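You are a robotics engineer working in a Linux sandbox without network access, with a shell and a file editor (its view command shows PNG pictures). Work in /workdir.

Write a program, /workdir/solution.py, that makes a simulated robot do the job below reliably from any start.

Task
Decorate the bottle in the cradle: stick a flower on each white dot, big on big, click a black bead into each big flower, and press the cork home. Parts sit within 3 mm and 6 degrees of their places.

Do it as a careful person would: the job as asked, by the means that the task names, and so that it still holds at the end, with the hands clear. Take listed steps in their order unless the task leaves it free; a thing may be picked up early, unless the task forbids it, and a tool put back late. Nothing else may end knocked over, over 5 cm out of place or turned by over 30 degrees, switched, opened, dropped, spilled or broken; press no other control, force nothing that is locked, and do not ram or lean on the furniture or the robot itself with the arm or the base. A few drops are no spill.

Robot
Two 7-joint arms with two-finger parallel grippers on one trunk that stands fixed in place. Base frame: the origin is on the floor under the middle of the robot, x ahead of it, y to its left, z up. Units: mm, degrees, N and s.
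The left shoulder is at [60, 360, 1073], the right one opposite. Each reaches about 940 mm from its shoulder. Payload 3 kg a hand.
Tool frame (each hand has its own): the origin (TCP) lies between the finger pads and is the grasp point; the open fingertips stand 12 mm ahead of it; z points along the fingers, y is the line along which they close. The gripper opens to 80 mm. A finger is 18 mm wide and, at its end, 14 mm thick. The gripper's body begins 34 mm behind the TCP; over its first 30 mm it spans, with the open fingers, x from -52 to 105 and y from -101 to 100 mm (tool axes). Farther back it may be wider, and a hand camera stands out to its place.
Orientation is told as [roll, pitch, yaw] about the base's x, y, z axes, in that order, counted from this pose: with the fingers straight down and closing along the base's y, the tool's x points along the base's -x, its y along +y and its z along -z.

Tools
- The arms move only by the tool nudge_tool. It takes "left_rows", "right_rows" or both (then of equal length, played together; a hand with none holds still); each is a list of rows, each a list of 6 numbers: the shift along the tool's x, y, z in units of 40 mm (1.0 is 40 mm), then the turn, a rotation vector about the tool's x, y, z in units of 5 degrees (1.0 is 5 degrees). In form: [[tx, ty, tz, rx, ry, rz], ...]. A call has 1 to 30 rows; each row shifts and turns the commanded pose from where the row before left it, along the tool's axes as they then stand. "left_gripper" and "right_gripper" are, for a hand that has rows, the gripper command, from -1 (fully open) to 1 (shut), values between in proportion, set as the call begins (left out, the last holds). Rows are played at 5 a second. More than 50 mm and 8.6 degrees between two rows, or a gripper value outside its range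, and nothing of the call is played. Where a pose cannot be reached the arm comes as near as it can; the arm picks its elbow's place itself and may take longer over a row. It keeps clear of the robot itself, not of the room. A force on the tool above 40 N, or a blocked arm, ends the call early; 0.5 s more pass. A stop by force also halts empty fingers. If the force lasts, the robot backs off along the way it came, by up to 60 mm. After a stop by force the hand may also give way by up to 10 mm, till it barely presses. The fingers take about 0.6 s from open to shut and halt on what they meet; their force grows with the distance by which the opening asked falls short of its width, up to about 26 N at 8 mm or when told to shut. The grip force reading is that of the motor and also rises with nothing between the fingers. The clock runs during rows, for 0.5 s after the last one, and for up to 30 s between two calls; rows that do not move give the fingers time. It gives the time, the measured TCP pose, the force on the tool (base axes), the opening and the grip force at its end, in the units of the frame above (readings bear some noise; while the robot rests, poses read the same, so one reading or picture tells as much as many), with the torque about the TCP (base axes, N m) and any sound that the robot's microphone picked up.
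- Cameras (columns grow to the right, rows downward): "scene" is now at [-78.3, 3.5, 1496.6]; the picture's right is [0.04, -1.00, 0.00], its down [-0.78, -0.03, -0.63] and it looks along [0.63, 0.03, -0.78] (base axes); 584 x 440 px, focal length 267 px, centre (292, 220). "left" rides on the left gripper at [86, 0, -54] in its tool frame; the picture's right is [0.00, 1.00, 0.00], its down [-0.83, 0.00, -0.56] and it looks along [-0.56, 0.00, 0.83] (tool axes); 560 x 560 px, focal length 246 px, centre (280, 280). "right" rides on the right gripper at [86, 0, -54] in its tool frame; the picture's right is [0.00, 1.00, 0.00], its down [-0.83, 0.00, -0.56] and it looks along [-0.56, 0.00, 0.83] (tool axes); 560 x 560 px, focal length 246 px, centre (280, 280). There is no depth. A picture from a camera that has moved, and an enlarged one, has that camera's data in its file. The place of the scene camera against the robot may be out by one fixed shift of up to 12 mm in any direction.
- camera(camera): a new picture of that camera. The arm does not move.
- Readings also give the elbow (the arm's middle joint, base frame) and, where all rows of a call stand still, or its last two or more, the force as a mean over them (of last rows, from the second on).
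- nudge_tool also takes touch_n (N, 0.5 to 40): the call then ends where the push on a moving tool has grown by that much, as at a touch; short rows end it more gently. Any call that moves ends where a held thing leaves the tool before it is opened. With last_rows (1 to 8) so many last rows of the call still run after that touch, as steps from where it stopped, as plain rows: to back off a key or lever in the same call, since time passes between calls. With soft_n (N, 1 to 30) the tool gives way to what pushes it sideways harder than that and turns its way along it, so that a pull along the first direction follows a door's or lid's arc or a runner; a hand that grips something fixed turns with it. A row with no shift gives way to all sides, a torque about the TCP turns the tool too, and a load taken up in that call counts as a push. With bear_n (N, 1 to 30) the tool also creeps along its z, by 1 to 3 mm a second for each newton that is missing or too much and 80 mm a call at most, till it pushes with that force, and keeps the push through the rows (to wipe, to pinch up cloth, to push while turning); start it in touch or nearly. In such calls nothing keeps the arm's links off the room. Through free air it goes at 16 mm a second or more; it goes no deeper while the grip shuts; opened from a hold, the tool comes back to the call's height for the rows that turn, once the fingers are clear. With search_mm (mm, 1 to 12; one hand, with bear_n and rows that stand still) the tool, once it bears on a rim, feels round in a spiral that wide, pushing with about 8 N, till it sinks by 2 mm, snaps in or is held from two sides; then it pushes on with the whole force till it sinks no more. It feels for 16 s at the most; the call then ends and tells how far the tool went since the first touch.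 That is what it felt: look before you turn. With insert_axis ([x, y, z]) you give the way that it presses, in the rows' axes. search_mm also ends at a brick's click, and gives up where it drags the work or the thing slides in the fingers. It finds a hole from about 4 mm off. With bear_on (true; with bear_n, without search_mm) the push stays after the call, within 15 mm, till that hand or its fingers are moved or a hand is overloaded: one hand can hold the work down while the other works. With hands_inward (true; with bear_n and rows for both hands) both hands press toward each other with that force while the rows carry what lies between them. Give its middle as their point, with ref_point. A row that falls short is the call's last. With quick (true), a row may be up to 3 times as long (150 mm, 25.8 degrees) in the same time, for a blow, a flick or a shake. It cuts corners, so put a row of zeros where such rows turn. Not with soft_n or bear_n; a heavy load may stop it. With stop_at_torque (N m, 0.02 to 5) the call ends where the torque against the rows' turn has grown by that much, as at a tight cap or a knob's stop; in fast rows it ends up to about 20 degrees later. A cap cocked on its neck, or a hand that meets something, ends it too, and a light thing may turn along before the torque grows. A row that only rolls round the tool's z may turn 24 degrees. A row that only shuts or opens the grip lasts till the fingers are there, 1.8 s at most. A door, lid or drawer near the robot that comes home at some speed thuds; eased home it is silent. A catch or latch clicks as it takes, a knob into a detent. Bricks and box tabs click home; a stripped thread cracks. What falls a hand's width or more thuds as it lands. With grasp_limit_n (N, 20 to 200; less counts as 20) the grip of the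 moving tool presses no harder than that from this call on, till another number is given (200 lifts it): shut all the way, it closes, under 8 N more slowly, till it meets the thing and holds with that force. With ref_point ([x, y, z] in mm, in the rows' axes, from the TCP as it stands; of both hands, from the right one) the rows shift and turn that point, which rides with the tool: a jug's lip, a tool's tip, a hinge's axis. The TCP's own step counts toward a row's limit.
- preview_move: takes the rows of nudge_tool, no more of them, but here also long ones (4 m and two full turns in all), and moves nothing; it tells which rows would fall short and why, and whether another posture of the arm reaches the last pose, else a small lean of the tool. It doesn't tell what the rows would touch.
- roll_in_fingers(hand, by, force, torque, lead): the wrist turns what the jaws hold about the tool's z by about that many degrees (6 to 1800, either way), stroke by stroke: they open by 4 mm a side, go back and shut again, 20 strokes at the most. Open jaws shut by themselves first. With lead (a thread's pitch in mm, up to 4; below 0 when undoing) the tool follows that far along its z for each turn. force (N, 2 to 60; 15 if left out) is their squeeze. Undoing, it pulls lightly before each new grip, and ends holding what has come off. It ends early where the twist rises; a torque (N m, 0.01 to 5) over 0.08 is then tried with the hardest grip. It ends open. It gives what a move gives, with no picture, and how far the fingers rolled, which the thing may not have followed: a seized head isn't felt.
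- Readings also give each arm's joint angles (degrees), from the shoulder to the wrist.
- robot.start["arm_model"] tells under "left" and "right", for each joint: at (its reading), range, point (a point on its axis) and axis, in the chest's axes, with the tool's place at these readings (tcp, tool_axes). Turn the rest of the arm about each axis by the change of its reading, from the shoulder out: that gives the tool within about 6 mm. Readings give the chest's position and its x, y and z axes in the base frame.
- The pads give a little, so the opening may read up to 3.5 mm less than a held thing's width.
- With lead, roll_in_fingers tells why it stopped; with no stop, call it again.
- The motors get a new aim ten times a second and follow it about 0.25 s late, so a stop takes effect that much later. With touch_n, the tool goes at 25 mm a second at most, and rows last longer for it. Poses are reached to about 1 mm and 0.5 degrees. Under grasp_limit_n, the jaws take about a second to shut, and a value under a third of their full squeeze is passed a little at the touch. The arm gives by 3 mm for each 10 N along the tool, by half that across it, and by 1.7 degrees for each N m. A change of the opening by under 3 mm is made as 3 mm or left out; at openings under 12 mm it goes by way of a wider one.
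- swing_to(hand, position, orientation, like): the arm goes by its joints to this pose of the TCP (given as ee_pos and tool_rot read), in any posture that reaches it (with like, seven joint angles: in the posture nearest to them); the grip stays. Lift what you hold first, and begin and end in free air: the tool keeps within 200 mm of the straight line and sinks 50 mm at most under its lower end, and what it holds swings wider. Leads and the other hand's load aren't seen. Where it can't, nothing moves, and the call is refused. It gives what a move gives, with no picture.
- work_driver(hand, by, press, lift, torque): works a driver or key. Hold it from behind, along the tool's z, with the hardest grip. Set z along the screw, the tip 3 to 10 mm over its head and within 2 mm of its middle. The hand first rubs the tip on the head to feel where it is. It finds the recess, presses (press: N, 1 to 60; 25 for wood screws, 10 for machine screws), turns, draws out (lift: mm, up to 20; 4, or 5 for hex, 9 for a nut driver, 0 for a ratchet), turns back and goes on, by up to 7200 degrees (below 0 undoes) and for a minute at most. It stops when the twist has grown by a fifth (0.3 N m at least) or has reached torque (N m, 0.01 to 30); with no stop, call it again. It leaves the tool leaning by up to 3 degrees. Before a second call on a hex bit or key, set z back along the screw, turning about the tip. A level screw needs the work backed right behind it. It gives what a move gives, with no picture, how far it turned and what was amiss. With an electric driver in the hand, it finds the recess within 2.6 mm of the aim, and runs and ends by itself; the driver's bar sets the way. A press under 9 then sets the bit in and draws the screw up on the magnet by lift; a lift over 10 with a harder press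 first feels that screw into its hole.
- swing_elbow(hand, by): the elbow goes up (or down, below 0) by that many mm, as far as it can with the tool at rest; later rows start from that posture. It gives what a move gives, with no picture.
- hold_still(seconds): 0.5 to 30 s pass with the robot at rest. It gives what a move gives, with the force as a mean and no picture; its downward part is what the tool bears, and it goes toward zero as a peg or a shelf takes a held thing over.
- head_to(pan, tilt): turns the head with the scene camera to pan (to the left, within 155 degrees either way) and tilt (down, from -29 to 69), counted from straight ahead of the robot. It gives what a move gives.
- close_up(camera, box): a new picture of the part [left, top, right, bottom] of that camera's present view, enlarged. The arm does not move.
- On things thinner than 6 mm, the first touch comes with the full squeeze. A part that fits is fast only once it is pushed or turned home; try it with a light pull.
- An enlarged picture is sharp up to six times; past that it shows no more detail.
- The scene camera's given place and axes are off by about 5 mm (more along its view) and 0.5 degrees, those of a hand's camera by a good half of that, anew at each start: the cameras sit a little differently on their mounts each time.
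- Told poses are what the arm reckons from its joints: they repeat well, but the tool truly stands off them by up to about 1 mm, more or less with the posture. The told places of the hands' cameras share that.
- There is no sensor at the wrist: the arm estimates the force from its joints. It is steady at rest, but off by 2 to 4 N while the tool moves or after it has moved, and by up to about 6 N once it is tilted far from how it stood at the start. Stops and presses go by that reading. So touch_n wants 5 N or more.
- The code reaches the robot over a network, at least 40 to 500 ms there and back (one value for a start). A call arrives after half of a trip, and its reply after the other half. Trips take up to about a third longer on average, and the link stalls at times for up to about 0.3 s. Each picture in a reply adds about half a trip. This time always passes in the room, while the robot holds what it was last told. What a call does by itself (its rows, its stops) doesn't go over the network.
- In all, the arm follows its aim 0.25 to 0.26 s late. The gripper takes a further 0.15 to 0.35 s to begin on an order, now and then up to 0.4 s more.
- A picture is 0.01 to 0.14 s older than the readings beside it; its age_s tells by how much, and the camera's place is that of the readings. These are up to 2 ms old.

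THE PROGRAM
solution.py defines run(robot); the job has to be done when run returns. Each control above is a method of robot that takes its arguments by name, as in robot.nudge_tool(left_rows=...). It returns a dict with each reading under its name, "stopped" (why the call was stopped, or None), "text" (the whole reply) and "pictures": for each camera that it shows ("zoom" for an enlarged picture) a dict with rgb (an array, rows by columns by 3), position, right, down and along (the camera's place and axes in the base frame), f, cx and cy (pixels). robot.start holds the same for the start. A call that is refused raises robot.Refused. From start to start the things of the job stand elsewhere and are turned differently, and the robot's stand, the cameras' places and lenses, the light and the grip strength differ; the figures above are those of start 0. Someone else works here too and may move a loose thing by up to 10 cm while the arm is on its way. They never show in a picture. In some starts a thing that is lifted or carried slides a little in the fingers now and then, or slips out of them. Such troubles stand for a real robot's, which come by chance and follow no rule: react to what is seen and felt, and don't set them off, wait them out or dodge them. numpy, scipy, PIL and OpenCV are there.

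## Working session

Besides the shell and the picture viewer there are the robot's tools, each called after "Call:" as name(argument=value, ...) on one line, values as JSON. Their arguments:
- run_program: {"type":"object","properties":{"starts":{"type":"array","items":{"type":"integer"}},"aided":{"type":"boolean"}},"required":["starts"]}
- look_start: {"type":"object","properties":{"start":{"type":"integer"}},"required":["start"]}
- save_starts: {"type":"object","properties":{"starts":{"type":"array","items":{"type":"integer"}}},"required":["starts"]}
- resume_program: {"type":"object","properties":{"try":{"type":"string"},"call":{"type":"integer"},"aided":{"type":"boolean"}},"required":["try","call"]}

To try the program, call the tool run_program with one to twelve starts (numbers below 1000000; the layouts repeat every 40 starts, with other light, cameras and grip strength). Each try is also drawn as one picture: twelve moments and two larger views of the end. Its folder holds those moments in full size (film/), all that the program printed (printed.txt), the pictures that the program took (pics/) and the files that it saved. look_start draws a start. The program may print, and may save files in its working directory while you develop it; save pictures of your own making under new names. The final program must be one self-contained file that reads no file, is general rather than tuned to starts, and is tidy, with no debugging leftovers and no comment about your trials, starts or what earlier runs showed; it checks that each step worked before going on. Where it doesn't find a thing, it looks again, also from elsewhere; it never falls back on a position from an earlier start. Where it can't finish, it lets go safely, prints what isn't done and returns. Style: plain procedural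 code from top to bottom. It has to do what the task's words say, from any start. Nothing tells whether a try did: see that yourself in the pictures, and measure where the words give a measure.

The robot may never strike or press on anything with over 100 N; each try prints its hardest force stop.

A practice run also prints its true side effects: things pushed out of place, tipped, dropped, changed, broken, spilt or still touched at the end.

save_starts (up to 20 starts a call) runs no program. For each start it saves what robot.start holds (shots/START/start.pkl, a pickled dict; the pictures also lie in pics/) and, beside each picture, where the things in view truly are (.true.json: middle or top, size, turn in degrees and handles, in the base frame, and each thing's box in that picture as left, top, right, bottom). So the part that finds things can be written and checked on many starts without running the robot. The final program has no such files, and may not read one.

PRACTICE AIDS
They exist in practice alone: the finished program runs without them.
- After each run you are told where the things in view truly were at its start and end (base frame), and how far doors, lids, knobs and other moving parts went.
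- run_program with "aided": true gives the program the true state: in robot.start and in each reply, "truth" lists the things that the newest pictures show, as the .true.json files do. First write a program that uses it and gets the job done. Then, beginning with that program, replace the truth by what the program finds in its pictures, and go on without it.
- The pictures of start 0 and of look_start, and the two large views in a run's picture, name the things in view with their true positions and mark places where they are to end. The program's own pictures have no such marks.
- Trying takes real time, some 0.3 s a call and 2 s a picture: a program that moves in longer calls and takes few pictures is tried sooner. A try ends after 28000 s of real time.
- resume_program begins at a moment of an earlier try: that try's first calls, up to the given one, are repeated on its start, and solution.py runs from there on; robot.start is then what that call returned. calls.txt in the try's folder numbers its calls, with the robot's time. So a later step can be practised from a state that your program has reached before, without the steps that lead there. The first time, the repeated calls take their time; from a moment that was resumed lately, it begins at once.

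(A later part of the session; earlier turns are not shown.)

```bash
cd /workdir; cat src/e_bottle.py src/f_parts.py; cat dev/tools.py; cat mk.sh
```

```text
# ---------------------------------------------------------------- the bottle and the cameras

def blue_patches(view, least):
    red, green, blue = smooth_colours(view)
    mask = (blue > 1.6 * red + 12) & (blue > 1.2 * green)
    return blobs(cv2.morphologyEx(mask.astype(np.uint8), cv2.MORPH_CLOSE, np.ones((3, 3))), least)


def white_patches(view, patch):
    """The white patches that lie within a blue one."""
    red, green, blue = smooth_colours(view)
    body = filled(view, patch)
    white = body & (red > 0.72 * blue) & (blue > 0.8 * red) & (red > 0.5 * np.median(blue[body]))
    return blobs(white, max(6, len(patch) / 400))


def dot_count(view, patch):
    """How many filled ellipses of white a blue patch has."""
    count = 0
    for spot in white_patches(view, patch):
        long, short = np.sqrt(np.linalg.eigvalsh(np.cov(spot.T)))[::-1]
        count += long < 3 * short and abs(len(spot) / (4 * np.pi * long * short) - 1) < 0.05
    return count


def fit_bottle(view, patch):
    """The level bottle that best fills a blue patch."""
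    ray = rays_of(view, patch.mean(0))
    distance = view["f"] * np.sqrt(15000 / filled(view, patch).sum())
    guesses = [{"kind": "bottle", "centre": view["eye"] + ray * distance, "axes": turn(UP * yaw)}
               for yaw in range(0, 360, 45)]
    fits = [fit_shape(guess, [outline_of(view, patch)], (500,) * 3, (0.01, 0.01, 500), soft=2)
            for guess in guesses]
    return min(fits, key=lambda fit: fit["misfit"])


def find_bottle():
    """Look round with the head for the blue bottle that has white dots."""
    robot = state["robot"]
    pan, tilt = robot.start["head pan, tilt"]
    for aim in [None, (pan - 20, tilt), (pan + 20, tilt), (0, 35), (0, 65), (-45, 50), (45, 50)]:
        if aim:
            robot.head_to(pan=aim[0], tilt=aim[1])
        scene = picture("scene")
        size = scene["rgb"].shape[1::-1]
        for patch in blue_patches(scene, 80)[:5]:
            view = enlarged("scene", patch.mean(0), 0.7 * np.ptp(patch, axis=0).max(), size)
            for body in blue_patches(view, 3000)[:2]:
                if dot_count(view, body) >= 3:
                    bottle = fit_bottle(view, body)
                    if bottle["misfit"] < 4:
                        return bottle
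    raise Trouble("the bottle with the white dots was not found")


def dots_in(view, patch, height):
    """Centre and radius of each white dot that a view shows, on a level plane."""
    red = smooth_colours(view)[0]
    dots = []
    for spot in white_patches(view, patch):
        points = on_level(view, spot, height)
        radius = np.sqrt(2 * points[:, :2].var(0).sum())
        if 4 < radius < 14:
            centre, radius, seen = find_circle(view, red, points.mean(0), radius, 2.5)
            if seen > 0.7:
                dots.append((centre, radius))
    return dots


def paint_level(across):
    """The height of the bottle's rounded top, so far from its middle line."""
    return 22.4 * (1 - np.abs(across / 50) ** 3.5) ** (1 / 3.5)


def painted_spot(seat):
    """The middle of a seat's dot, on the paint."""
    bottle = state["bottle"]
    across = (seat["centre"] - bottle["centre"]) @ bottle["axes"][:, 1]
    return np.r_[seat["centre"][:2], bottle["centre"][2] + paint_level(across)]


def paint_plan(view, bottle):
    """The paint on the bottle's top, drawn to scale from a view, and how much of it shows."""
    top = np.dstack([PLAN_U, PLAN_V, paint_level(PLAN_V)]) @ bottle["axes"].T + bottle["centre"]
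    pixels = pixels_of(view, top)
    hidden = hidden_by_hand(view).copy()
    for part in fitted():
        hidden |= filled(view, pixels_of(view, points_of(part)), 2.5 * scale_at(view, part["centre"]))
    red, green, blue = [sample(colour, pixels) for colour in true_colours(view)]
    shows = ((sample(hidden.astype(np.float32), pixels) == 0) & (red < 1.5 * blue + 10)
             & ((pixels > 2) & (pixels < len(hidden) - 2)).all(2)
             & ((top - view["eye"]) @ view["axes"][:, 2] > 20))
    return np.clip((green + 2) / (blue + 2), 0.3, 1.1), cv2.erode(shows.astype(np.float32), np.ones((5, 5)))


def by_its_paint(bottle, view):
    """The bottle, shifted and turned till its paint lies where the view shows it."""
    def detail(image, shows, blur):
        fine, coarse = [cv2.GaussianBlur(image * shows, (0, 0), width)
                        / (cv2.GaussianBlur(shows, (0, 0), width) + 1e-4) for width in (blur, 4 * blur)]
        return (fine - coarse) / (np.std((fine - coarse)[shows > 0]) + 1e-6)

    for blur in (6, 6, 3, 3, 1.5, 1.5, 1.5):
        paint, shows = paint_plan(view, bottle)
        if shows.mean() < 0.05:
            raise Trouble("the paint of the bottle is not in sight")
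        now, bare = detail(paint, shows, blur), detail(state["paint"], shows, blur)
        along_v, along_u = np.gradient((now + bare) / 2, PLAN_V[:, 0], PLAN_U[0])
        slopes = np.dstack([along_u, along_v, np.radians(PLAN_U * along_v - PLAN_V * along_u)])[shows > 0]
        errors = (bare - now)[shows > 0]
        u, v, yaw = np.linalg.solve(slopes.T @ slopes + np.eye(3), slopes.T @ errors)
        bottle = dict(bottle, centre=bottle["centre"] + bottle["axes"] @ [u, v, 0],
                      axes=turn(UP * yaw) @ bottle["axes"])
    return dict(bottle, match=np.mean((now * bare)[shows > 0]))


def notch_pixels(view):
    """The two black notches between the shut finger pads, or None."""
    shade = cv2.GaussianBlur(np.log(view["rgb"].mean(2) + 6), (0, 0), 3)
    pits = np.minimum(*[cv2.morphologyEx(shade, cv2.MORPH_BLACKHAT, np.ones(size))
                        for size in ((1, 25), (25, 1))])
    spots = blobs(pits > max(0.2, 0.4 * pits.max()), 12)
    spots = [(spot.mean(0), sample(pits, spot.mean(0)[None, None])[0, 0]) for spot in spots]
    expected = pixels_of(view, view["pose"][:3] + PAD_NOTCHES @ axes_of(view["pose"]).T)
    apart = expected[1, 1] - expected[0, 1]
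    pairs = [(depth_a * depth_b, np.array([a, b])) for a, depth_a in spots for b, depth_b in spots
             if abs(a[0] - b[0]) < 8 and 0.82 < (b[1] - a[1]) / apart < 1.25]
    return max(pairs, key=lambda pair: pair[0])[1] if pairs else None


def calibration_views(hand):
    """Views of the bottle from above and from well-spread sides."""
    views = []
    for aside in (0, 38, 38, 38):
        sights = [view["axes"][:, 2] for view in views] or [-UP]
        if face(hand, from_bench(UP * BOTTLE_TOP), 230, sights, aside):
            views.append(close_up(hand, from_bench([0, 0, 0]), 135))
    return views


def calibrate(hand):
    """Find how the hand's camera truly sits, and with it the bottle and its dots."""
    arm = state[hand]
    arm["mount"] = np.zeros(9)
    views = calibration_views(hand)
    if len(views) < 2:
        return False
    set_opening(hand, 0)
    shut = enlarged(hand, [280, 380], 55)
    notches = notch_pixels(shut)
    views = [view for view in views if blue_patches(view, 3000)]
    patches = [blue_patches(view, 3000)[0] for view in views]
    if len(views) < 2:
        return False
    offset = np.mean([view["pose"][:3] + axes_of(view["pose"]) @ CAMERA_PLACE - view["eye"]
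                      for view in views + [shut]], 0)

    outlines = [outline_of(view, patch) for view, patch in zip(views, patches)]
    bottle = fit_shape(state["bench"], outlines)
    height = bottle["centre"][2] + BOTTLE_TOP
    dots, sightings = [], []
    for view, patch in zip(views, patches):
        for centre, radius in dots_in(view, patch, height):
            near = [k for k, dot in enumerate(dots) if np.linalg.norm(dot[0] - centre) < 16]
            if not near:
                dots.append((centre, radius))
            sightings.append((view, pixels_of(view, centre), near[0] if near else len(dots) - 1))

    def residuals(x):
        mount = np.r_[x[:6], offset]
        centres = np.c_[x[7:].reshape(-1, 2), np.full(len(dots), x[6])]
        errors = [(pixels_of(remounted(view, mount), centres[k]) - pixel) / scale_at(view, centres[k])
                  for view, pixel, k in sightings]
        if notches is not None:
            marks = shut["pose"][:3] + PAD_NOTCHES @ axes_of(shut["pose"]).T
            errors += list(3 * (pixels_of(remounted(shut, mount), marks) - notches)
                           / scale_at(shut, marks[0]))
        return np.r_[np.ravel(errors), x[:3] / 30, x[3:6]]

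    if len(sightings) < 8:
        return False
    x = np.r_[np.zeros(6), height, np.ravel([dot[0][:2] for dot in dots])]
    x = least_squares(residuals, x, loss="soft_l1", f_scale=0.5).x
    if np.median(np.abs(residuals(x))) > 0.6:
        return False
    arm["mount"] = np.r_[x[:6], offset]
    outlines = [dict(line, view=remounted(line["view"], arm["mount"])) for line in outlines]
    bottle["centre"][2] = x[6] - BOTTLE_TOP
    bottle = fit_shape(bottle, outlines, (50, 50, 0.01))
    print(hand, 'misfit', bottle["misfit"])  # DEV
    if bottle["misfit"] > 1.5:
        return False
    state["bench"] = state["bottle"] = arm["bench"] = bottle
    arm["dots"] = [{"centre": np.r_[x[7 + 2 * k:9 + 2 * k], x[6]], "radius": dot[1]}
                   for k, dot in enumerate(dots) if sum(s[2] == k for s in sightings) >= 2]
    white = np.median([view["rgb"][int(pixel[1]), int(pixel[0])] for view, pixel, _ in sightings], 0)
    arm["white"] = white / white[1]
    print(hand, 'mount', arm["mount"].round(2), 'res %.2f' % np.median(np.abs(residuals(x))), 'n', len(sightings), notches is not None, 'bench', arm["bench"]["centre"].round(1), 'yaw %.2f' % np.degrees(np.arctan2(*arm["bench"]["axes"][1::-1, 0])), 'misfit %.2f' % arm["bench"]["misfit"])  # DEV
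    return True


# ---------------------------------------------------------------- seeing the parts

def true_colours(view):
    """Red, green and blue of a hand camera's picture, without the camera's colour cast."""
    white = state[view["camera"]]["white"].astype(np.float32)
    return smooth_colours(view, 1.2) / white[:, None, None] + 2


def shade_of(view, family):
    """A picture in which parts of a family are darker than what lies round them."""
    if family not in view:
        red, green, blue = true_colours(view)
        if family == "rims":
            shade = 0.25 * np.sqrt(np.dstack([red, green, blue]))
        elif family == "flower":
            shade = 3 * np.clip(blue / green + np.abs(red / green - 1.12) / 2, 0.3, 1)
        elif family == "bead":
            shade = 0.35 * np.sqrt(np.abs(red - blue) + np.abs(red - green) + 0.5 * green)
        else:
            shade = (5 * np.clip(green / red, 0.72, 0.86) + 0.8 * np.log(green)
                     + 2 * np.clip(blue / red - 1.3, 0, 1))
        view[family] = shade
    return view[family]


def hidden_by_hand(view):
    """A mask of the fingers and the gripper's body in a hand camera's picture."""
    if "hidden" not in view:
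        inner = view["opening"] / 2
        boxes = [block([-30, 33], [-100, 100], [-60, -33], 0)]
        for side in (-1, 1):
            boxes.append(block([-9.5, 9.5], side * (inner + np.array([0, 15])), [-8, 12.5], 0))
            boxes.append(block([-12, 12], side * (inner + np.array([0, 30])), [-34, -8], 0))
        corners = [view["pose"][:3] + box[:, :3] @ axes_of(view["pose"]).T for box in boxes]
        view["hidden"] = np.any([filled(view, pixels_of(view, box), 3) for box in corners], 0)
    return view["hidden"]


def silhouette(part, view):
    """Points of a part that lie on its outline in a view, and the outward normals there."""
    points, normals = [], []
    covered = hidden_by_hand(view).astype(np.uint8)
    for piece in SHAPES[part["kind"]][:1 if part.get("sunk") else None]:
        piece = piece @ part["axes"].T + part["centre"]
        flat = pixels_of(view, piece)
        hull = cv2.convexHull(flat.astype(np.float32), returnPoints=False)[:, 0]
        cv2.fillConvexPoly(covered, np.round(8 * flat[hull] - 4).astype(np.int32), 1, shift=3)
        loop = np.r_[hull, hull[0]]
        run = np.r_[0, np.linalg.norm(np.diff(flat[loop], axis=0), axis=1).cumsum()]
        marks = np.arange(0, run[-1], 0.6 * scale_at(view, part["centre"]))
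        points.append(np.transpose([np.interp(marks, run, piece[loop, k]) for k in range(3)]))
        rim = pixels_of(view, points[-1])
        normals.append(unit(np.roll(rim, -1, 0) - np.roll(rim, 1, 0))[:, ::-1] * [1, -1])
    points, normals = np.vstack(points), np.vstack(normals)
    covered[[0, -1]] = covered[:, [0, -1]] = 1
    beside = (pixels_of(view, points) + 3 * normals).astype(int).clip(0, len(covered) - 1)
    free = (covered[beside[:, 1], beside[:, 0]] == 0) & ~screened(points, view["eye"])
    return points[free], normals[free]


def rims(part, view):
    """Points on the round edges of a bead's or cork's head that face a view, and normals there."""
    profile = np.array(HEADS[part["kind"]])
    sides = np.diff(np.vstack([profile[0] * [0, 1], profile, profile[-1] * [0, 1]]), axis=0)
    faces = revolved(unit(sides[:, ::-1] * [1, -1]), 60).reshape(-1, 60, 3) @ part["axes"].T
    points = revolved(profile, 60).reshape(-1, 60, 3) @ part["axes"].T + part["centre"]
    sights = unit(view["eye"] - points)
    facing = np.maximum((faces[:-1] * sights).sum(2), (faces[1:] * sights).sum(2)) > 0.05
    flat = pixels_of(view, points)
    normals = unit(np.roll(flat, -1, 1) - np.roll(flat, 1, 1))[..., ::-1] * [1, -1]
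    at = flat.astype(int).clip(0, len(view["rgb"]) - 1)
    free = facing & ~hidden_by_hand(view)[at[..., 1], at[..., 0]]
    return points[free], normals[free]


def edges_near(part, view, reach):
    """For each point of the outline: how far outside it the picture's edge lies, and how clear
    that edge is; and how the point moves outward with each shift and turn of the part."""
    by_rims = part.get("gripped") and part["kind"] in HEADS
    points, normals = rims(part, view) if by_rims else silhouette(part, view)
    if len(points) < 3:
        return np.zeros(0), np.zeros(0), np.zeros((0, 6))
    offsets = np.arange(-reach - 0.3, reach + 0.31, 0.1)
    across = normals[:, None] * offsets[:, None] * scale_at(view, part["centre"])
    shades = sample(shade_of(view, "rims" if by_rims else FAMILY[part["kind"]]),
                    pixels_of(view, points)[:, None] + across)
    shades = cv2.GaussianBlur(shades, (0, 1), 1.5)
    rises = shades[:, 6:] - shades[:, :-6]
    if by_rims:
        rises = np.linalg.norm(rises, axis=2)
    elif part["kind"] == "bead":
        rises = np.maximum(rises, -0.5 * rises)
    best = (rises * (1 - 0.5 * (offsets[3:-3] / reach) ** 2)).argmax(1)
    clear = np.clip(rises[np.arange(len(best)), best] / 0.3, 0, 1)
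    sights = (points - view["eye"]) @ view["axes"]
    slant = -(normals * sights[:, :2]).sum(1) / sights[:, 2]
    outward = np.c_[normals, slant] @ view["axes"].T
    levers = np.radians(np.cross(points - part["centre"], outward))
    return offsets[3:-3][best], clear, np.c_[outward, levers]


def fit_part(part, views, doubt=(5, 5, 5, 30, 30, 30), axes=np.eye(6), reaches=(3, 2.4, 1.8, 1.2, 0.8, 0.6)):
    """Move a part till its outline lies on the edges in the views.

    `doubt` tells how far it may be off along and about the given axes. The result has a
    "match", the share of its outline that is borne out by an edge, and tells if it is "shown".
    """
    basis = axes * doubt
    moved = np.zeros(6)
    for reach in reaches:
        found = [edges_near(part, view, reach) for view in views]
        misses, clear, slopes = [np.concatenate(column) for column in zip(*found)]
        slopes, change = slopes @ basis, np.zeros(6)
        for _ in range(3):
            weights = 3 * clear / (1 + (3 * (misses - slopes @ change) / reach) ** 2) / reach
            change = np.linalg.solve((slopes.T * weights) @ slopes + np.eye(6),
                                     (slopes.T * weights) @ misses - moved)
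        moved += change
        step = basis @ change
        part = dict(part, centre=part["centre"] + step[:3], axes=turn(step[3:]) @ part["axes"])
    agreement = clear * np.exp(-((misses - slopes @ change) / 0.25) ** 2)
    return dict(part, match=agreement.sum() / max(len(agreement), 20), shown=len(agreement) > 25)


import pickle, time
T0=time.time(); PAINT=[]; REL=[]; TR=[]; NP=[0]; EV=[]; WHY=[]
TN={'big resin flower':'big','small resin flower':'small','centre bead':'bead','bottle cork':'cork','stem-painted bottle':'bottle','flower project board':'board'}
def spy(robot):
    for name in ('camera','close_up'):
        def f(_g=getattr(robot,name),**k):
            r=_g(**k); NP[0]+=1
            if r.get('truth'): TR[:]=r['truth']
            return r
        setattr(robot,name,f)
def true_near(kind,c):
    T=[t for t in TR if FAMILY.get(TN.get(t['name']),TN.get(t['name']))==FAMILY.get(kind,kind)]
    return min(T,key=lambda t:np.linalg.norm(np.array(t['centre'])-c)) if T else None
def truth(kind,c):
    t=true_near(kind,c)
    if t: print('   TRUE',kind,((np.array(t['centre'])-c)@state['bench']['axes']).round(1),'tilt',t['tilt'],'yaw',t['yaw'])
def log(tag,part,plan=None,was=None,now=None,**k):
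    s='  %s p%d %s %s tilt %.0f m %.2f'%(tag,NP[0],part['kind'],to_bench(part['centre']).round().astype(int),tilt_of(part),part.get('match',0))
    t=true_near(part['kind'],part['centre'])
    if plan:
        s='  %s %s %s op %d cost %.1f c %s'%(tag,plan['hand'],plan['pose'].round().astype(int),plan['opening'],plan['cost'],in_hand(part,plan['pose'])['centre'].round(1))
    elif t: s+=' err %s tt %d'%((part['centre']-part['axes'][:,2]*{'bead':2,'cork':8}.get(part['kind'],0)-t['centre']).round(1),t['tilt'])
    if was: s+=' c %s d %s dang %.1f'%(now['centre'].round(1),(now['centre']-was['centre']).round(1),angle_between(now['axes'][:,2],was['axes'][:,2]))
    print(s,*['%s %s'%kv for kv in k.items()])
def heard(r):
    for line in r['text'].splitlines():
        if line.startswith('heard'): print('   SOUND',line[:100],r.get('heard'))
    if r['stopped'] and 'as much as was asked' not in r['stopped']: print('   STOP',r['stopped'])
def dump(tag,view,**k):
    v={a:b for a,b in view.items() if a not in ('flower','bead','cork','hidden','rgb','rims')}
    v['png']=cv2.imencode('.png',view['rgb'])[1]
    pickle.dump(dict(view=v,white=state[view['camera']]['white'],truth=list(TR),bench=state['bench'],**k),open('d_%03d_%s.pkl'%(NP[0],tag),'wb'))
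def final_truth():
    T=[(TN.get(t['name']),t) for t in TR]
    b=[t for n,t in T if n=='bottle']
    if not b: return
    A=turn(UP*(b[0]['yaw']-90)); c=np.array(b[0]['centre'])
    D=np.array([(-14.3,-21.6),(31.8,-7.5),(-0.3,23.3),(66.6,-25.7),(46.6,27.3),(79.1,8.4)])
    out=[]
    for n,t in T:
        p=(np.array(t['centre'])-c)@A
        if n=='cork': out.append('cork %s t%d y%d'%(p.round(1),t['tilt'],(t['yaw']-b[0]['yaw'])%360))
        elif n in('big','small','bead'): out.append('%s %.1f z%.0f t%d'%(n[:2],np.linalg.norm(D-p[:2],axis=1).min(),p[2],t['tilt']))
    say('FINAL '+', '.join(out))
def say(s):
    open('out.txt','a').write(s+'\n'); print('#',s)
def quiet():
    import builtins
    globals()['print']=lambda *a,**k: builtins.print(*a,**k,file=open('log.txt','a'))
def true_rel(part):
    f=true_near(part['kind'],part['centre']); b=true_near('bottle',part['centre'])
    if not f or not b: return np.full(3,np.nan)
    A=turn(UP*(b['yaw']-90))
    return state['bench']['axes']@((np.array(f['centre'])-b['centre'])@A)
robot_like=[9.5,-4,7,119,0,65,16]
def tilt_test():
    robot=state['robot']; h='left'
    def parse(tr):
        T=[(TN.get(t['name']),t) for t in tr]
        return [t for n,t in T if n=='bottle'][0],[(n,np.array(t['centre'])) for n,t in T if n in('big','small')]
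    b,F=parse(TR); A=turn(UP*(b['yaw']-90)); c=np.array(b['centre'])
    for s in HANDS: attempt(park,s)
    before=[(n,(p-c)@A) for n,p in F]
    pivot=c+A@[102,0,-15]; grip=c+A@[-84,0,0]; v=A[:,1]
    yaw=b['yaw']-90; base=axes_of([0,0,0,0,0,yaw])
    def pose(t):
        a=angles_of(turn(v*(t*0.5-10))@base); return np.r_[pivot+turn(v*t)@(grip-pivot)+UP*0.2*t,a]
    robot.swing_to(hand=h,position=shifted(pose(0),UP*220)[:3].tolist(),orientation=pose(0)[3:].tolist(),like=robot_like); note(robot.hold_still(seconds=0.5))
    go(h,[shifted(pose(0),UP*180)],opening=60); go(h,[shifted(pose(0),UP*40)]); go(h,[pose(0)],step=8)
    play(h,[STILL]*6,opening=0)
    print(state[h]['opening'],state[h]['pose'].round(),pose(0).round())
    for t in range(10,61,10):
        st=go(h,[pose(t-5),pose(t)],step=5); print(t,st,state[h]['opening'],state[h]['pose'].round(),pose(t).round(),state[h]['force'])
    robot.hold_still(seconds=3)
    tl=[t['tilt'] for t in robot.camera(camera='scene')['truth'] if TN.get(t['name']) in('bottle','big','small')]
    st2=go(h,[pose(t) for t in range(55,-1,-5)],step=10)
    set_opening(h,60); rise(h,120)
    go(h,[pose_with(c,CAMERA_PLACE+CAMERA_SIGHT*230,0,-30,yaw)],opening=80)
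    b,F=parse(robot.camera(camera=h)['truth']); A=turn(UP*(b['yaw']-90)); c=np.array(b['centre'])
    after=np.array([(p-c)@A for n,p in F]).reshape(-1,3)
    say('TILT %s %s %s '%(st,st2,tl)+', '.join('%s v%.0f %s'%(n,p[1],'HELD' if np.linalg.norm(after-p,axis=1).min(initial=99)<3.5 else 'fell') for n,p in before if p[2]>20))
#!/bin/bash
cd /workdir; cat src/[a-j]_*.py dev/tools.py dev/$1.py > solution.py; python3 -m pyflakes solution.py 2>/dev/null; python3 -m py_compile solution.py
```

```bash
cd /workdir; cat runs/043_start16/out.txt; grep -n "SEAT" runs/043_start16/log.txt | head -40; wc runs/043_start16/log.txt
```

```text
off small [ 2.2 -2.3]
! fill: the bead would not lie well for a grip
! fill: the bead would not lie well for a grip
swing right [ 118   57 -151  150   24   84  -49] away False
! fill: the bead would not lie well for a grip
! fill: the bead would not lie well for a grip
! fill: the bead would not lie well for a grip
! fill: the bead would not lie well for a grip
! fill: the bead would not lie well for a grip
! fill: the bead would not lie well for a grip
HOME 1111110111 tries [1, 1, 1, 1, 2, 1, 8, 1, 1, 1] real 3406
FINAL bi 0.4 z26 t0, bi 0.5 z26 t0, bi 0.8 z26 t0, sm 0.4 z26 t0, sm 1.7 z26 t0, sm 0.8 z26 t0, be 239.3 z-16 t90, be 0.8 z34 t0, be 0.5 z34 t0, cork [-104.    0.    0.] t90 y180
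TILT None None [43, 43, 43, 43, 43, 43, 47] big v23 HELD, big v-7 HELD, big v-22 HELD, small v8 HELD, small v29 HELD, small v-25 HELD
18:SEAT big [-14. -22.  22.] try 0 t 77
38:SEAT big [-0. 23. 22.] try 0 t 167
60:SEAT big [32. -7. 22.] try 0 t 267
83:SEAT small [47. 28. 22.] try 0 t 367
106:SEAT small [ 66. -24.  22.] try 0 t 448
132:SEAT small [ 66. -24.  22.] try 1 t 532
156:SEAT small [79. 10. 22.] try 0 t 616
181:SEAT bead [-1. 25. 31.] try 0 t 701
220:SEAT bead [-1. 25. 31.] try 1 t 970
266:SEAT bead [-1. 25. 31.] try 2 t 1303
313:SEAT bead [-1. 25. 31.] try 3 t 1617
358:SEAT bead [-1. 26. 31.] try 4 t 1929
401:SEAT bead [-1. 25. 31.] try 5 t 2215
502:SEAT bead [-1. 25. 31.] try 6 t 2521
635:SEAT bead [-1. 25. 31.] try 7 t 2804
732:SEAT bead [31. -5. 31.] try 0 t 3045
769:SEAT big [31. -6. 22.] try 0 t 3123
787:SEAT bead [-15. -20.  31.] try 0 t 3154
905:SEAT big [-15. -20.  22.] try 0 t 3296
924:SEAT cork [-104.    1.    0.] try 0 t 3326
   967  27498 126533 runs/043_start16/log.txt
```

```bash
cd /workdir; sed -n 1,18p runs/043_start16/log.txt | cut -c1-260; sed -n 181,313p runs/043_start16/log.txt | cut -c1-220
```

```text
   parked left [  1 -52 -19 152 -15  80  -8]
   parked right [ -6 -51 -14 152 -11  78 -13]
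    x left 0 [754 -11 959   0  30  80] [716 -13 955   0   0 -40] [19 49  5 66 29 62 89] left hand would fall short: row 2, 3 (row 2: the arm is stretched; short by 2.0 mm and 7.0 degrees; another posture of the arm reaches the last pose)
left misfit 0.6525251314965268
left mount [-0.52 -0.85  1.2  -0.4  -0.21  0.01  0.21  0.29 -0.14] res 0.09 n 24 True bench [751.  -42.  790.5] yaw -89.93 misfit 0.65
   parked left [ 24 -62 -34 150 -30  87   8]
right misfit 0.9853634743103775
right mount [-1.06 -1.57 -1.91  0.13 -0.25  0.06 -0.13 -0.38  0.8 ] res 0.09 n 23 True bench [750.4 -42.  789.7] yaw -89.89 misfit 0.99
   dot [-0.4  0.2  0. ] 10.8 1.0
   dot [-0.2  0.2 -0. ] 10.8 1.0
   dot [-0.7  0.   0.4] 10.8 1.0
   dot [-0.2 -0.1 -0.4] 6.2 0.98
   dot [-0.5 -0.2 -0.3] 6.2 0.98
   dot [-0.9 -0.1  0.4] 6.3 0.98
   parked right [-20 -50  -3 152  -2  77 -22]
   parked left [ 34 -69 -40 149 -36  93  15]
loose [('bead', [-236.0, 45.0]), ('bead', [-245.0, -73.0]), ('cork', [-211.0, 7.0]), ('big', [44.0, -118.0]), ('big', [167.0, -117.0]), ('small', [228.0, -130.0]), ('small', [140.0, -74.0]), ('bead', [133.0, -134.0]), ('big', [340.0, -21.0]), ('small', [399.0,
SEAT big [-14. -22.  22.] try 0 t 77
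SEAT bead [-1. 25. 31.] try 0 t 701
  fit p90 bead [ 132 -133  -15] tilt 88 m 0.89 err [ 0.2 -0.  -0.5] tt 90
  stage right [ 617 -175  780    0    0   -9] op 17 cost 1.5 c [0.  0.  6.5]
  hover p92 bead [ 133 -133  -16] tilt 90 m 0.80 err [ 0.9 -0.3 -0.9] tt 90
   at grip [ 0.1 -0.8  0.6  0.3  0.2  0.4]
   parked right [ -2 -52 -17 152 -14  78 -10]
  fit p94 bead [ -59 -101  -15] tilt 89 m 0.84 err [ 1.1 -0.1  0.1] tt 90
  stage left [ 650   17  781    0    0 -160] op 17 cost 1.5 c [0.  0.  6.6]
  hover p96 bead [ -59 -101  -16] tilt 90 m 0.90 err [ 0.5 -0.2 -0.2] tt 90
   at grip [ 0.1 -0.1 -0.  -0.1 -0.2  0.1]
  fit p98 bead [ -60 -101  -16] tilt 89 m 0.84 err [ 0.2 -0.3 -0. ] tt 90
  stage left [650  19 783   0 -10 -20] op 17 cost 2.4 c [ 0.5 -0.   8. ]
  hover p100 bead [ -60 -100  -16] tilt 90 m 0.81 err [ 1.3 -0.6 -0.3] tt 90
   at grip [-0.1  0.2  0.3  0.2 -0.1  0. ]
  fit p102 bead [ -60 -101  -15] tilt 92 m 0.86 err [1.1 0.3 0.1] tt 90
  stage right [649  18 783   0 -10 -20] op 17 cost 2.8 c [0.5 0.  8. ]
   parked left [ 36 -70 -40 148 -37  95  17]
  hover p104 bead [ -60 -100  -15] tilt 90 m 0.82 err [ 0.9  0.1 -0.4] tt 90
   at grip [ 0.8  0.4  0.3 -0.4  0.  -0.2]
   parked right [ -7 -51 -13 152 -10  78 -14]
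  fit p106 bead [-57 -99 -16] tilt 87 m 0.88 err [ 0.8 -0.5 -0.7] tt 90
  stage left [ 651   15  784    0   25 -162] op 17 cost 3.6 c [-3.5 -0.   8.9]
  hover p108 bead [-57 -99 -16] tilt 90 m 0.88 err [ 0.4 -0.4 -0.6] tt 90
   at grip [ 0.2 -0.4  0.   0.1  0.   0. ]
  fit p110 bead [ -60 -101  -15] tilt 89 m 0.92 err [0.1 0.2 0.3] tt 90
  stage left [ 649   18  783    0   10 -200] op 17 cost 3.7 c [-0.5 -0.   7.9]
  hover p112 bead [ -60 -101  -16] tilt 90 m 0.88 err [-0.2  0.2 -0.3] tt 90
   at grip [ 0.2 -0.1  0.5 -0.2 -0.4  0.3]
the bead would not lie well for a grip
# ! fill: the bead would not lie well for a grip
   parked left [ -3 -52 -16 152 -13  79 -10]
  check p113 [-1.1  2.1  0. ] yaw 0.6 misfit 0.38 paint 0.99 left [17 50  8 64 26 62 90]
   TRUE bottle [ 1.1 -1.1  0.5] tilt 90 yaw 0.0
   seat p113 big [-16 -20  26] tilt 1 m 0.76 err [ 1.1 -0.3 -0.1] tt 0 off [-0.7  0.4]
   seat p113 big [-1 25 26] tilt 1 m 0.86 err [ 1.   0.2 -0.1] tt 0 off [0.2 0. ]
   seat p113 big [32 -5 26] tilt 1 m 0.79 err [ 0.9  0.4 -0. ] tt 0 off [0.5 0.7]
   seat p113 small [47 31 26] tilt 1 m 0.68 err [ 0.9  0.4 -0. ] tt 0 off [0.8 1.4]
   seat p113 small [ 66 -23  26] tilt 1 m 0.62 err [ 0.8 -0.3  0. ] tt 0 off [-0.2  0.3]
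   seat p113 small [79 10 26] tilt 0 m 0.69 err [1.6 0.2 0. ] tt 0 off [ 0.5 -0.1]
SEAT bead [-1. 25. 31.] try 1 t 970
   parked left [ 10 -55 -25 151 -21  82  -2]
   parked right [ -5 -52 -15 152 -12  78 -12]
  fit p118 bead [-60 -99 -15] tilt 87 m 0.85 err [ 0.5 -0.3  0.4] tt 90
  stage right [651  18 783   0  10 160] op 17 cost 3.9 c [-0.5 -0.   7.9]
   parked left [  5 -54 -22 151 -18  81  -6]
  hover p120 bead [-59 -99 -15] tilt 90 m 0.89 err [ 0.4 -0.7 -0.2] tt 90
   at grip [ 0.   0.   0.1 -0.3  0.  -0.2]
   parked right [-11 -51 -11 153  -8  77 -16]
  fit p122 bead [ -60 -101  -16] tilt 88 m 0.86 err [ 1.   0.5 -0.1] tt 90
  stage right [650  18 784   0 -20  20] op 17 cost 4.6 c [2.9 0.  8.5]
   parked left [ -2 -52 -17 152 -14  79 -10]
  hover p124 bead [ -60 -100  -15] tilt 90 m 0.70 err [ 1.4  0.7 -0.5] tt 90
   at grip [ 0.4  0.5 -0.   0.  -0.5  0. ]
   parked right [ -1 -52 -17 151 -14  79  -9]
  fit p126 bead [ -60 -101  -15] tilt 88 m 0.89 err [1.2 0.2 0.3] tt 90
  stage left [650  17 784   0 -20  20] op 17 cost 5.0 c [ 2.8 -0.   8.4]
  hover p128 bead [ -61 -100  -16] tilt 90 m 0.70 err [ 2.2  1.1 -0.3] tt 90
   at grip [-0.8 -0.7  0.6 -0.2  0.2 -0.2]
  fit p130 bead [ -61 -102  -16] tilt 92 m 0.87 err [ 0.3 -0.2 -0.4] tt 90
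  stage left [ 648   19  784    0   35 -200] op 17 cost 6.3 c [-4.5 -0.   8.8]
  hover p132 bead [ -61 -102  -16] tilt 90 m 0.83 err [-0.1 -0.2 -0.6] tt 90
   at grip [-1.  -0.4  0.5  0.3  0.  -0. ]
  fit p134 bead [-60 -99 -15] tilt 89 m 0.86 err [ 0.5 -0.5  0.2] tt 90
  stage right [650  19 784   0  35 160] op 17 cost 6.2 c [-4.4  0.   8.6]
   parked left [ -6 -51 -13 152 -11  79 -13]
  hover p136 bead [-60 -99 -15] tilt 90 m 0.84 err [ 0.4 -0.5 -0.4] tt 90
   at grip [ 0.4  0.3  0.2 -0.3 -0.2 -0.1]
   parked right [-15 -50  -7 152  -6  77 -19]
  fit p138 bead [ -60 -101  -16] tilt 89 m 0.88 err [ 1.2 -0.2 -0.2] tt 90
  stage right [650  18 784   0  20 201] op 17 cost 6.4 c [-2.9 -0.   8.6]
   parked left [-12 -50 -10 153  -7  77 -17]
  hover p140 bead [ -60 -100  -15] tilt 90 m 0.86 err [ 0.8 -0.3 -0.4] tt 90
   at grip [ 0.2 -0.3 -0.  -0.4 -0.3 -0.1]
the bead would not lie well for a grip
# ! fill: the bead would not lie well for a grip
   parked right [-17 -49  -6 152  -4  77 -20]
  check p141 [-0.8  2.5  0. ] yaw 0.5 misfit 0.54 paint 0.99 right [ 4 44 18 76 20 59 87]
   TRUE bottle [ 0.8 -0.9  1.3] tilt 90 yaw 0.0
   seat p141 big [-16 -20  26] tilt 1 m 0.87 err [ 0.8 -0.4 -1. ] tt 0 off [-0.9  0.2]
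   seat p141 big [-1 25 26] tilt 1 m 0.88 err [ 0.9 -0.1 -0.9] tt 0 off [0.1 0.2]
   seat p141 big [32 -5 26] tilt 1 m 0.79 err [ 0.6 -0.  -0.9] tt 0 off [0.6 0.7]
   seat p141 small [47 31 26] tilt 1 m 0.58 err [ 0.9 -1.2 -0.9] tt 0 off [1.1 1.7]
   seat p141 small [ 67 -23  26] tilt 1 m 0.51 err [ 0.3 -1.1 -0.8] tt 0 off [0.3 0.2]
   seat p141 small [79 11 26] tilt 0 m 0.52 err [ 1.3 -0.3 -0.8] tt 0 off [ 0.7 -0.1]
   parked right [ -1 -52 -18 151 -14  79 -10]
SEAT bead [-1. 25. 31.] try 2 t 1303
   parked left [  1 -52 -19 151 -15  80  -9]
  fit p146 bead [ 53 -53 -15] tilt 158 m 0.27 err [  45.2 -113.5    1.4] tt 90
   parked right [  3 -53 -20 152 -16  80  -7]
  fit p149 bead [ -60 -100  -16] tilt 88 m 0.88 err [ 0.9 -0.2 -0.1] tt 90
  stage left [ 649   17  784    0   50 -160] op 17 cost 7.6 c [-5.6  0.   7.7]
  hover p151 bead [ -60 -100  -16] tilt 90 m 0.90 err [ 0.4 -0.5 -0.6] tt 90
   at grip [ 0.1 -0.1  0.1  0.   0.2  0.3]
  fit p153 bead [ -61 -100  -16] tilt 90 m 0.94 err [ 0.4 -0.4 -0. ] tt 90
  stage right [ 649   19  784    0   50 -180] op 17 cost 8.7 c [-5.6 -0.   7.7]
   parked left [  0 -53 -19 152 -15  79  -9]
  hover p155 bead [-60 -99 -15] tilt 90 m 0.91 err [ 0.1 -0.8 -0.5] tt 90
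   at grip [-0.2 -0.1  0.3  0.2  0.3  0.1]
   parked right [ 118   57 -151  150   24   84  -49]
# swing right [ 118   57 -151  150   24   84  -49] away False
   swung right [-12 -50  -9 152  -7  78 -17] [ 330. -480. 1130.    0.    0.   -0.]
  fit p157 bead [ -60 -100  -15] tilt 90 m 0.83 err [1.  0.4 0.6] tt 90
  stage left [650  17 784   0 -30  40] op 17 cost 9.6 c [3.8 0.  8.5]
  hover p159 bead [ -60 -101  -15] tilt 90 m 0.77 err [ 0.1 -0.1  0.4] tt 90
   at grip [-0.2  0.9  0.7  0.2  0.2 -0. ]
  fit p161 bead [-60 -99 -16] tilt 87 m 0.89 err [ 0.3 -0.  -0.2] tt 90
  stage right [651  18 784   0 -30 -20] op 17 cost 9.6 c [ 3.9 -0.   8.8]
   parked left [-16 -49  -7 152  -5  77 -20]
  hover p163 bead [-61 -99 -15] tilt 90 m 0.63 err [-1.3  0.6  0.1] tt 90
   at grip [-0.2  0.2  0.1 -0.1 -0.1  0.2]
   parked right [-31 -50   5 152   4  78 -28]
  fit p165 bead [-61 -99 -16] tilt 89 m 0.87 err [ 0.9 -0.3 -0.2] tt 90
  stage left [ 652   19  781    0    0 -160] op 17 cost 10.1 c [0.  0.  6.7]
  hover p167 bead [ -61 -100  -16] tilt 90 m 0.89 err [ 0.3 -0.6 -0.3] tt 90
   at grip [ 0.2  0.7  0.5 -0.2  0.  -0.1]
  fit p169 bead [-60 -99 -15] tilt 90 m 0.87 err [0.4 0.4 0.8] tt 90
  stage right [651  18 781   0   0 -20] op 17 cost 10.6 c [0.  0.  6.3]
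   parked left [-23 -49  -1 152  -1  77 -24]
  hover p171 bead [-60 -99 -15] tilt 90 m 0.81 err [ 0.1  0.2 -0. ] tt 90
   at grip [ 0.1  0.1  0.2  0.1 -0.1  0. ]
the bead would not lie well for a grip
# ! fill: the bead would not lie well for a grip
   parked right [-27 -49   3 152   2  78 -26]
  check p172 [-0.6  2.5  0. ] yaw 0.5 misfit 0.64 paint 0.99 right [-4 47 29 76 11 58 91]
   TRUE bottle [ 0.6 -0.9  1.3] tilt 90 yaw 0.0
   seat p172 big [-16 -20  26] tilt 1 m 0.88 err [ 0.7 -0.4 -1. ] tt 0 off [-1.   0.2]
   seat p172 big [-1 25 26] tilt 0 m 0.87 err [ 0.9 -0.2 -0.9] tt 0 off [0.1 0.2]
   seat p172 big [32 -5 26] tilt 1 m 0.82 err [ 0.5 -0.1 -0.9] tt 0 off [0.5 0.6]
   seat p172 small [47 31 26] tilt 1 m 0.60 err [ 0.9 -1.4 -0.9] tt 0 off [1.1 1.7]
   seat p172 small [ 67 -23  26] tilt 1 m 0.51 err [ 0.3 -1.2 -0.9] tt 0 off [0.3 0.2]
   seat p172 small [80 11 26] tilt 0 m 0.51 err [ 1.3 -0.6 -0.9] tt 0 off [ 0.9 -0. ]
   parked right [-10 -51 -11 152  -9  78 -14]
SEAT bead [-1. 25. 31.] try 3 t 1617
```

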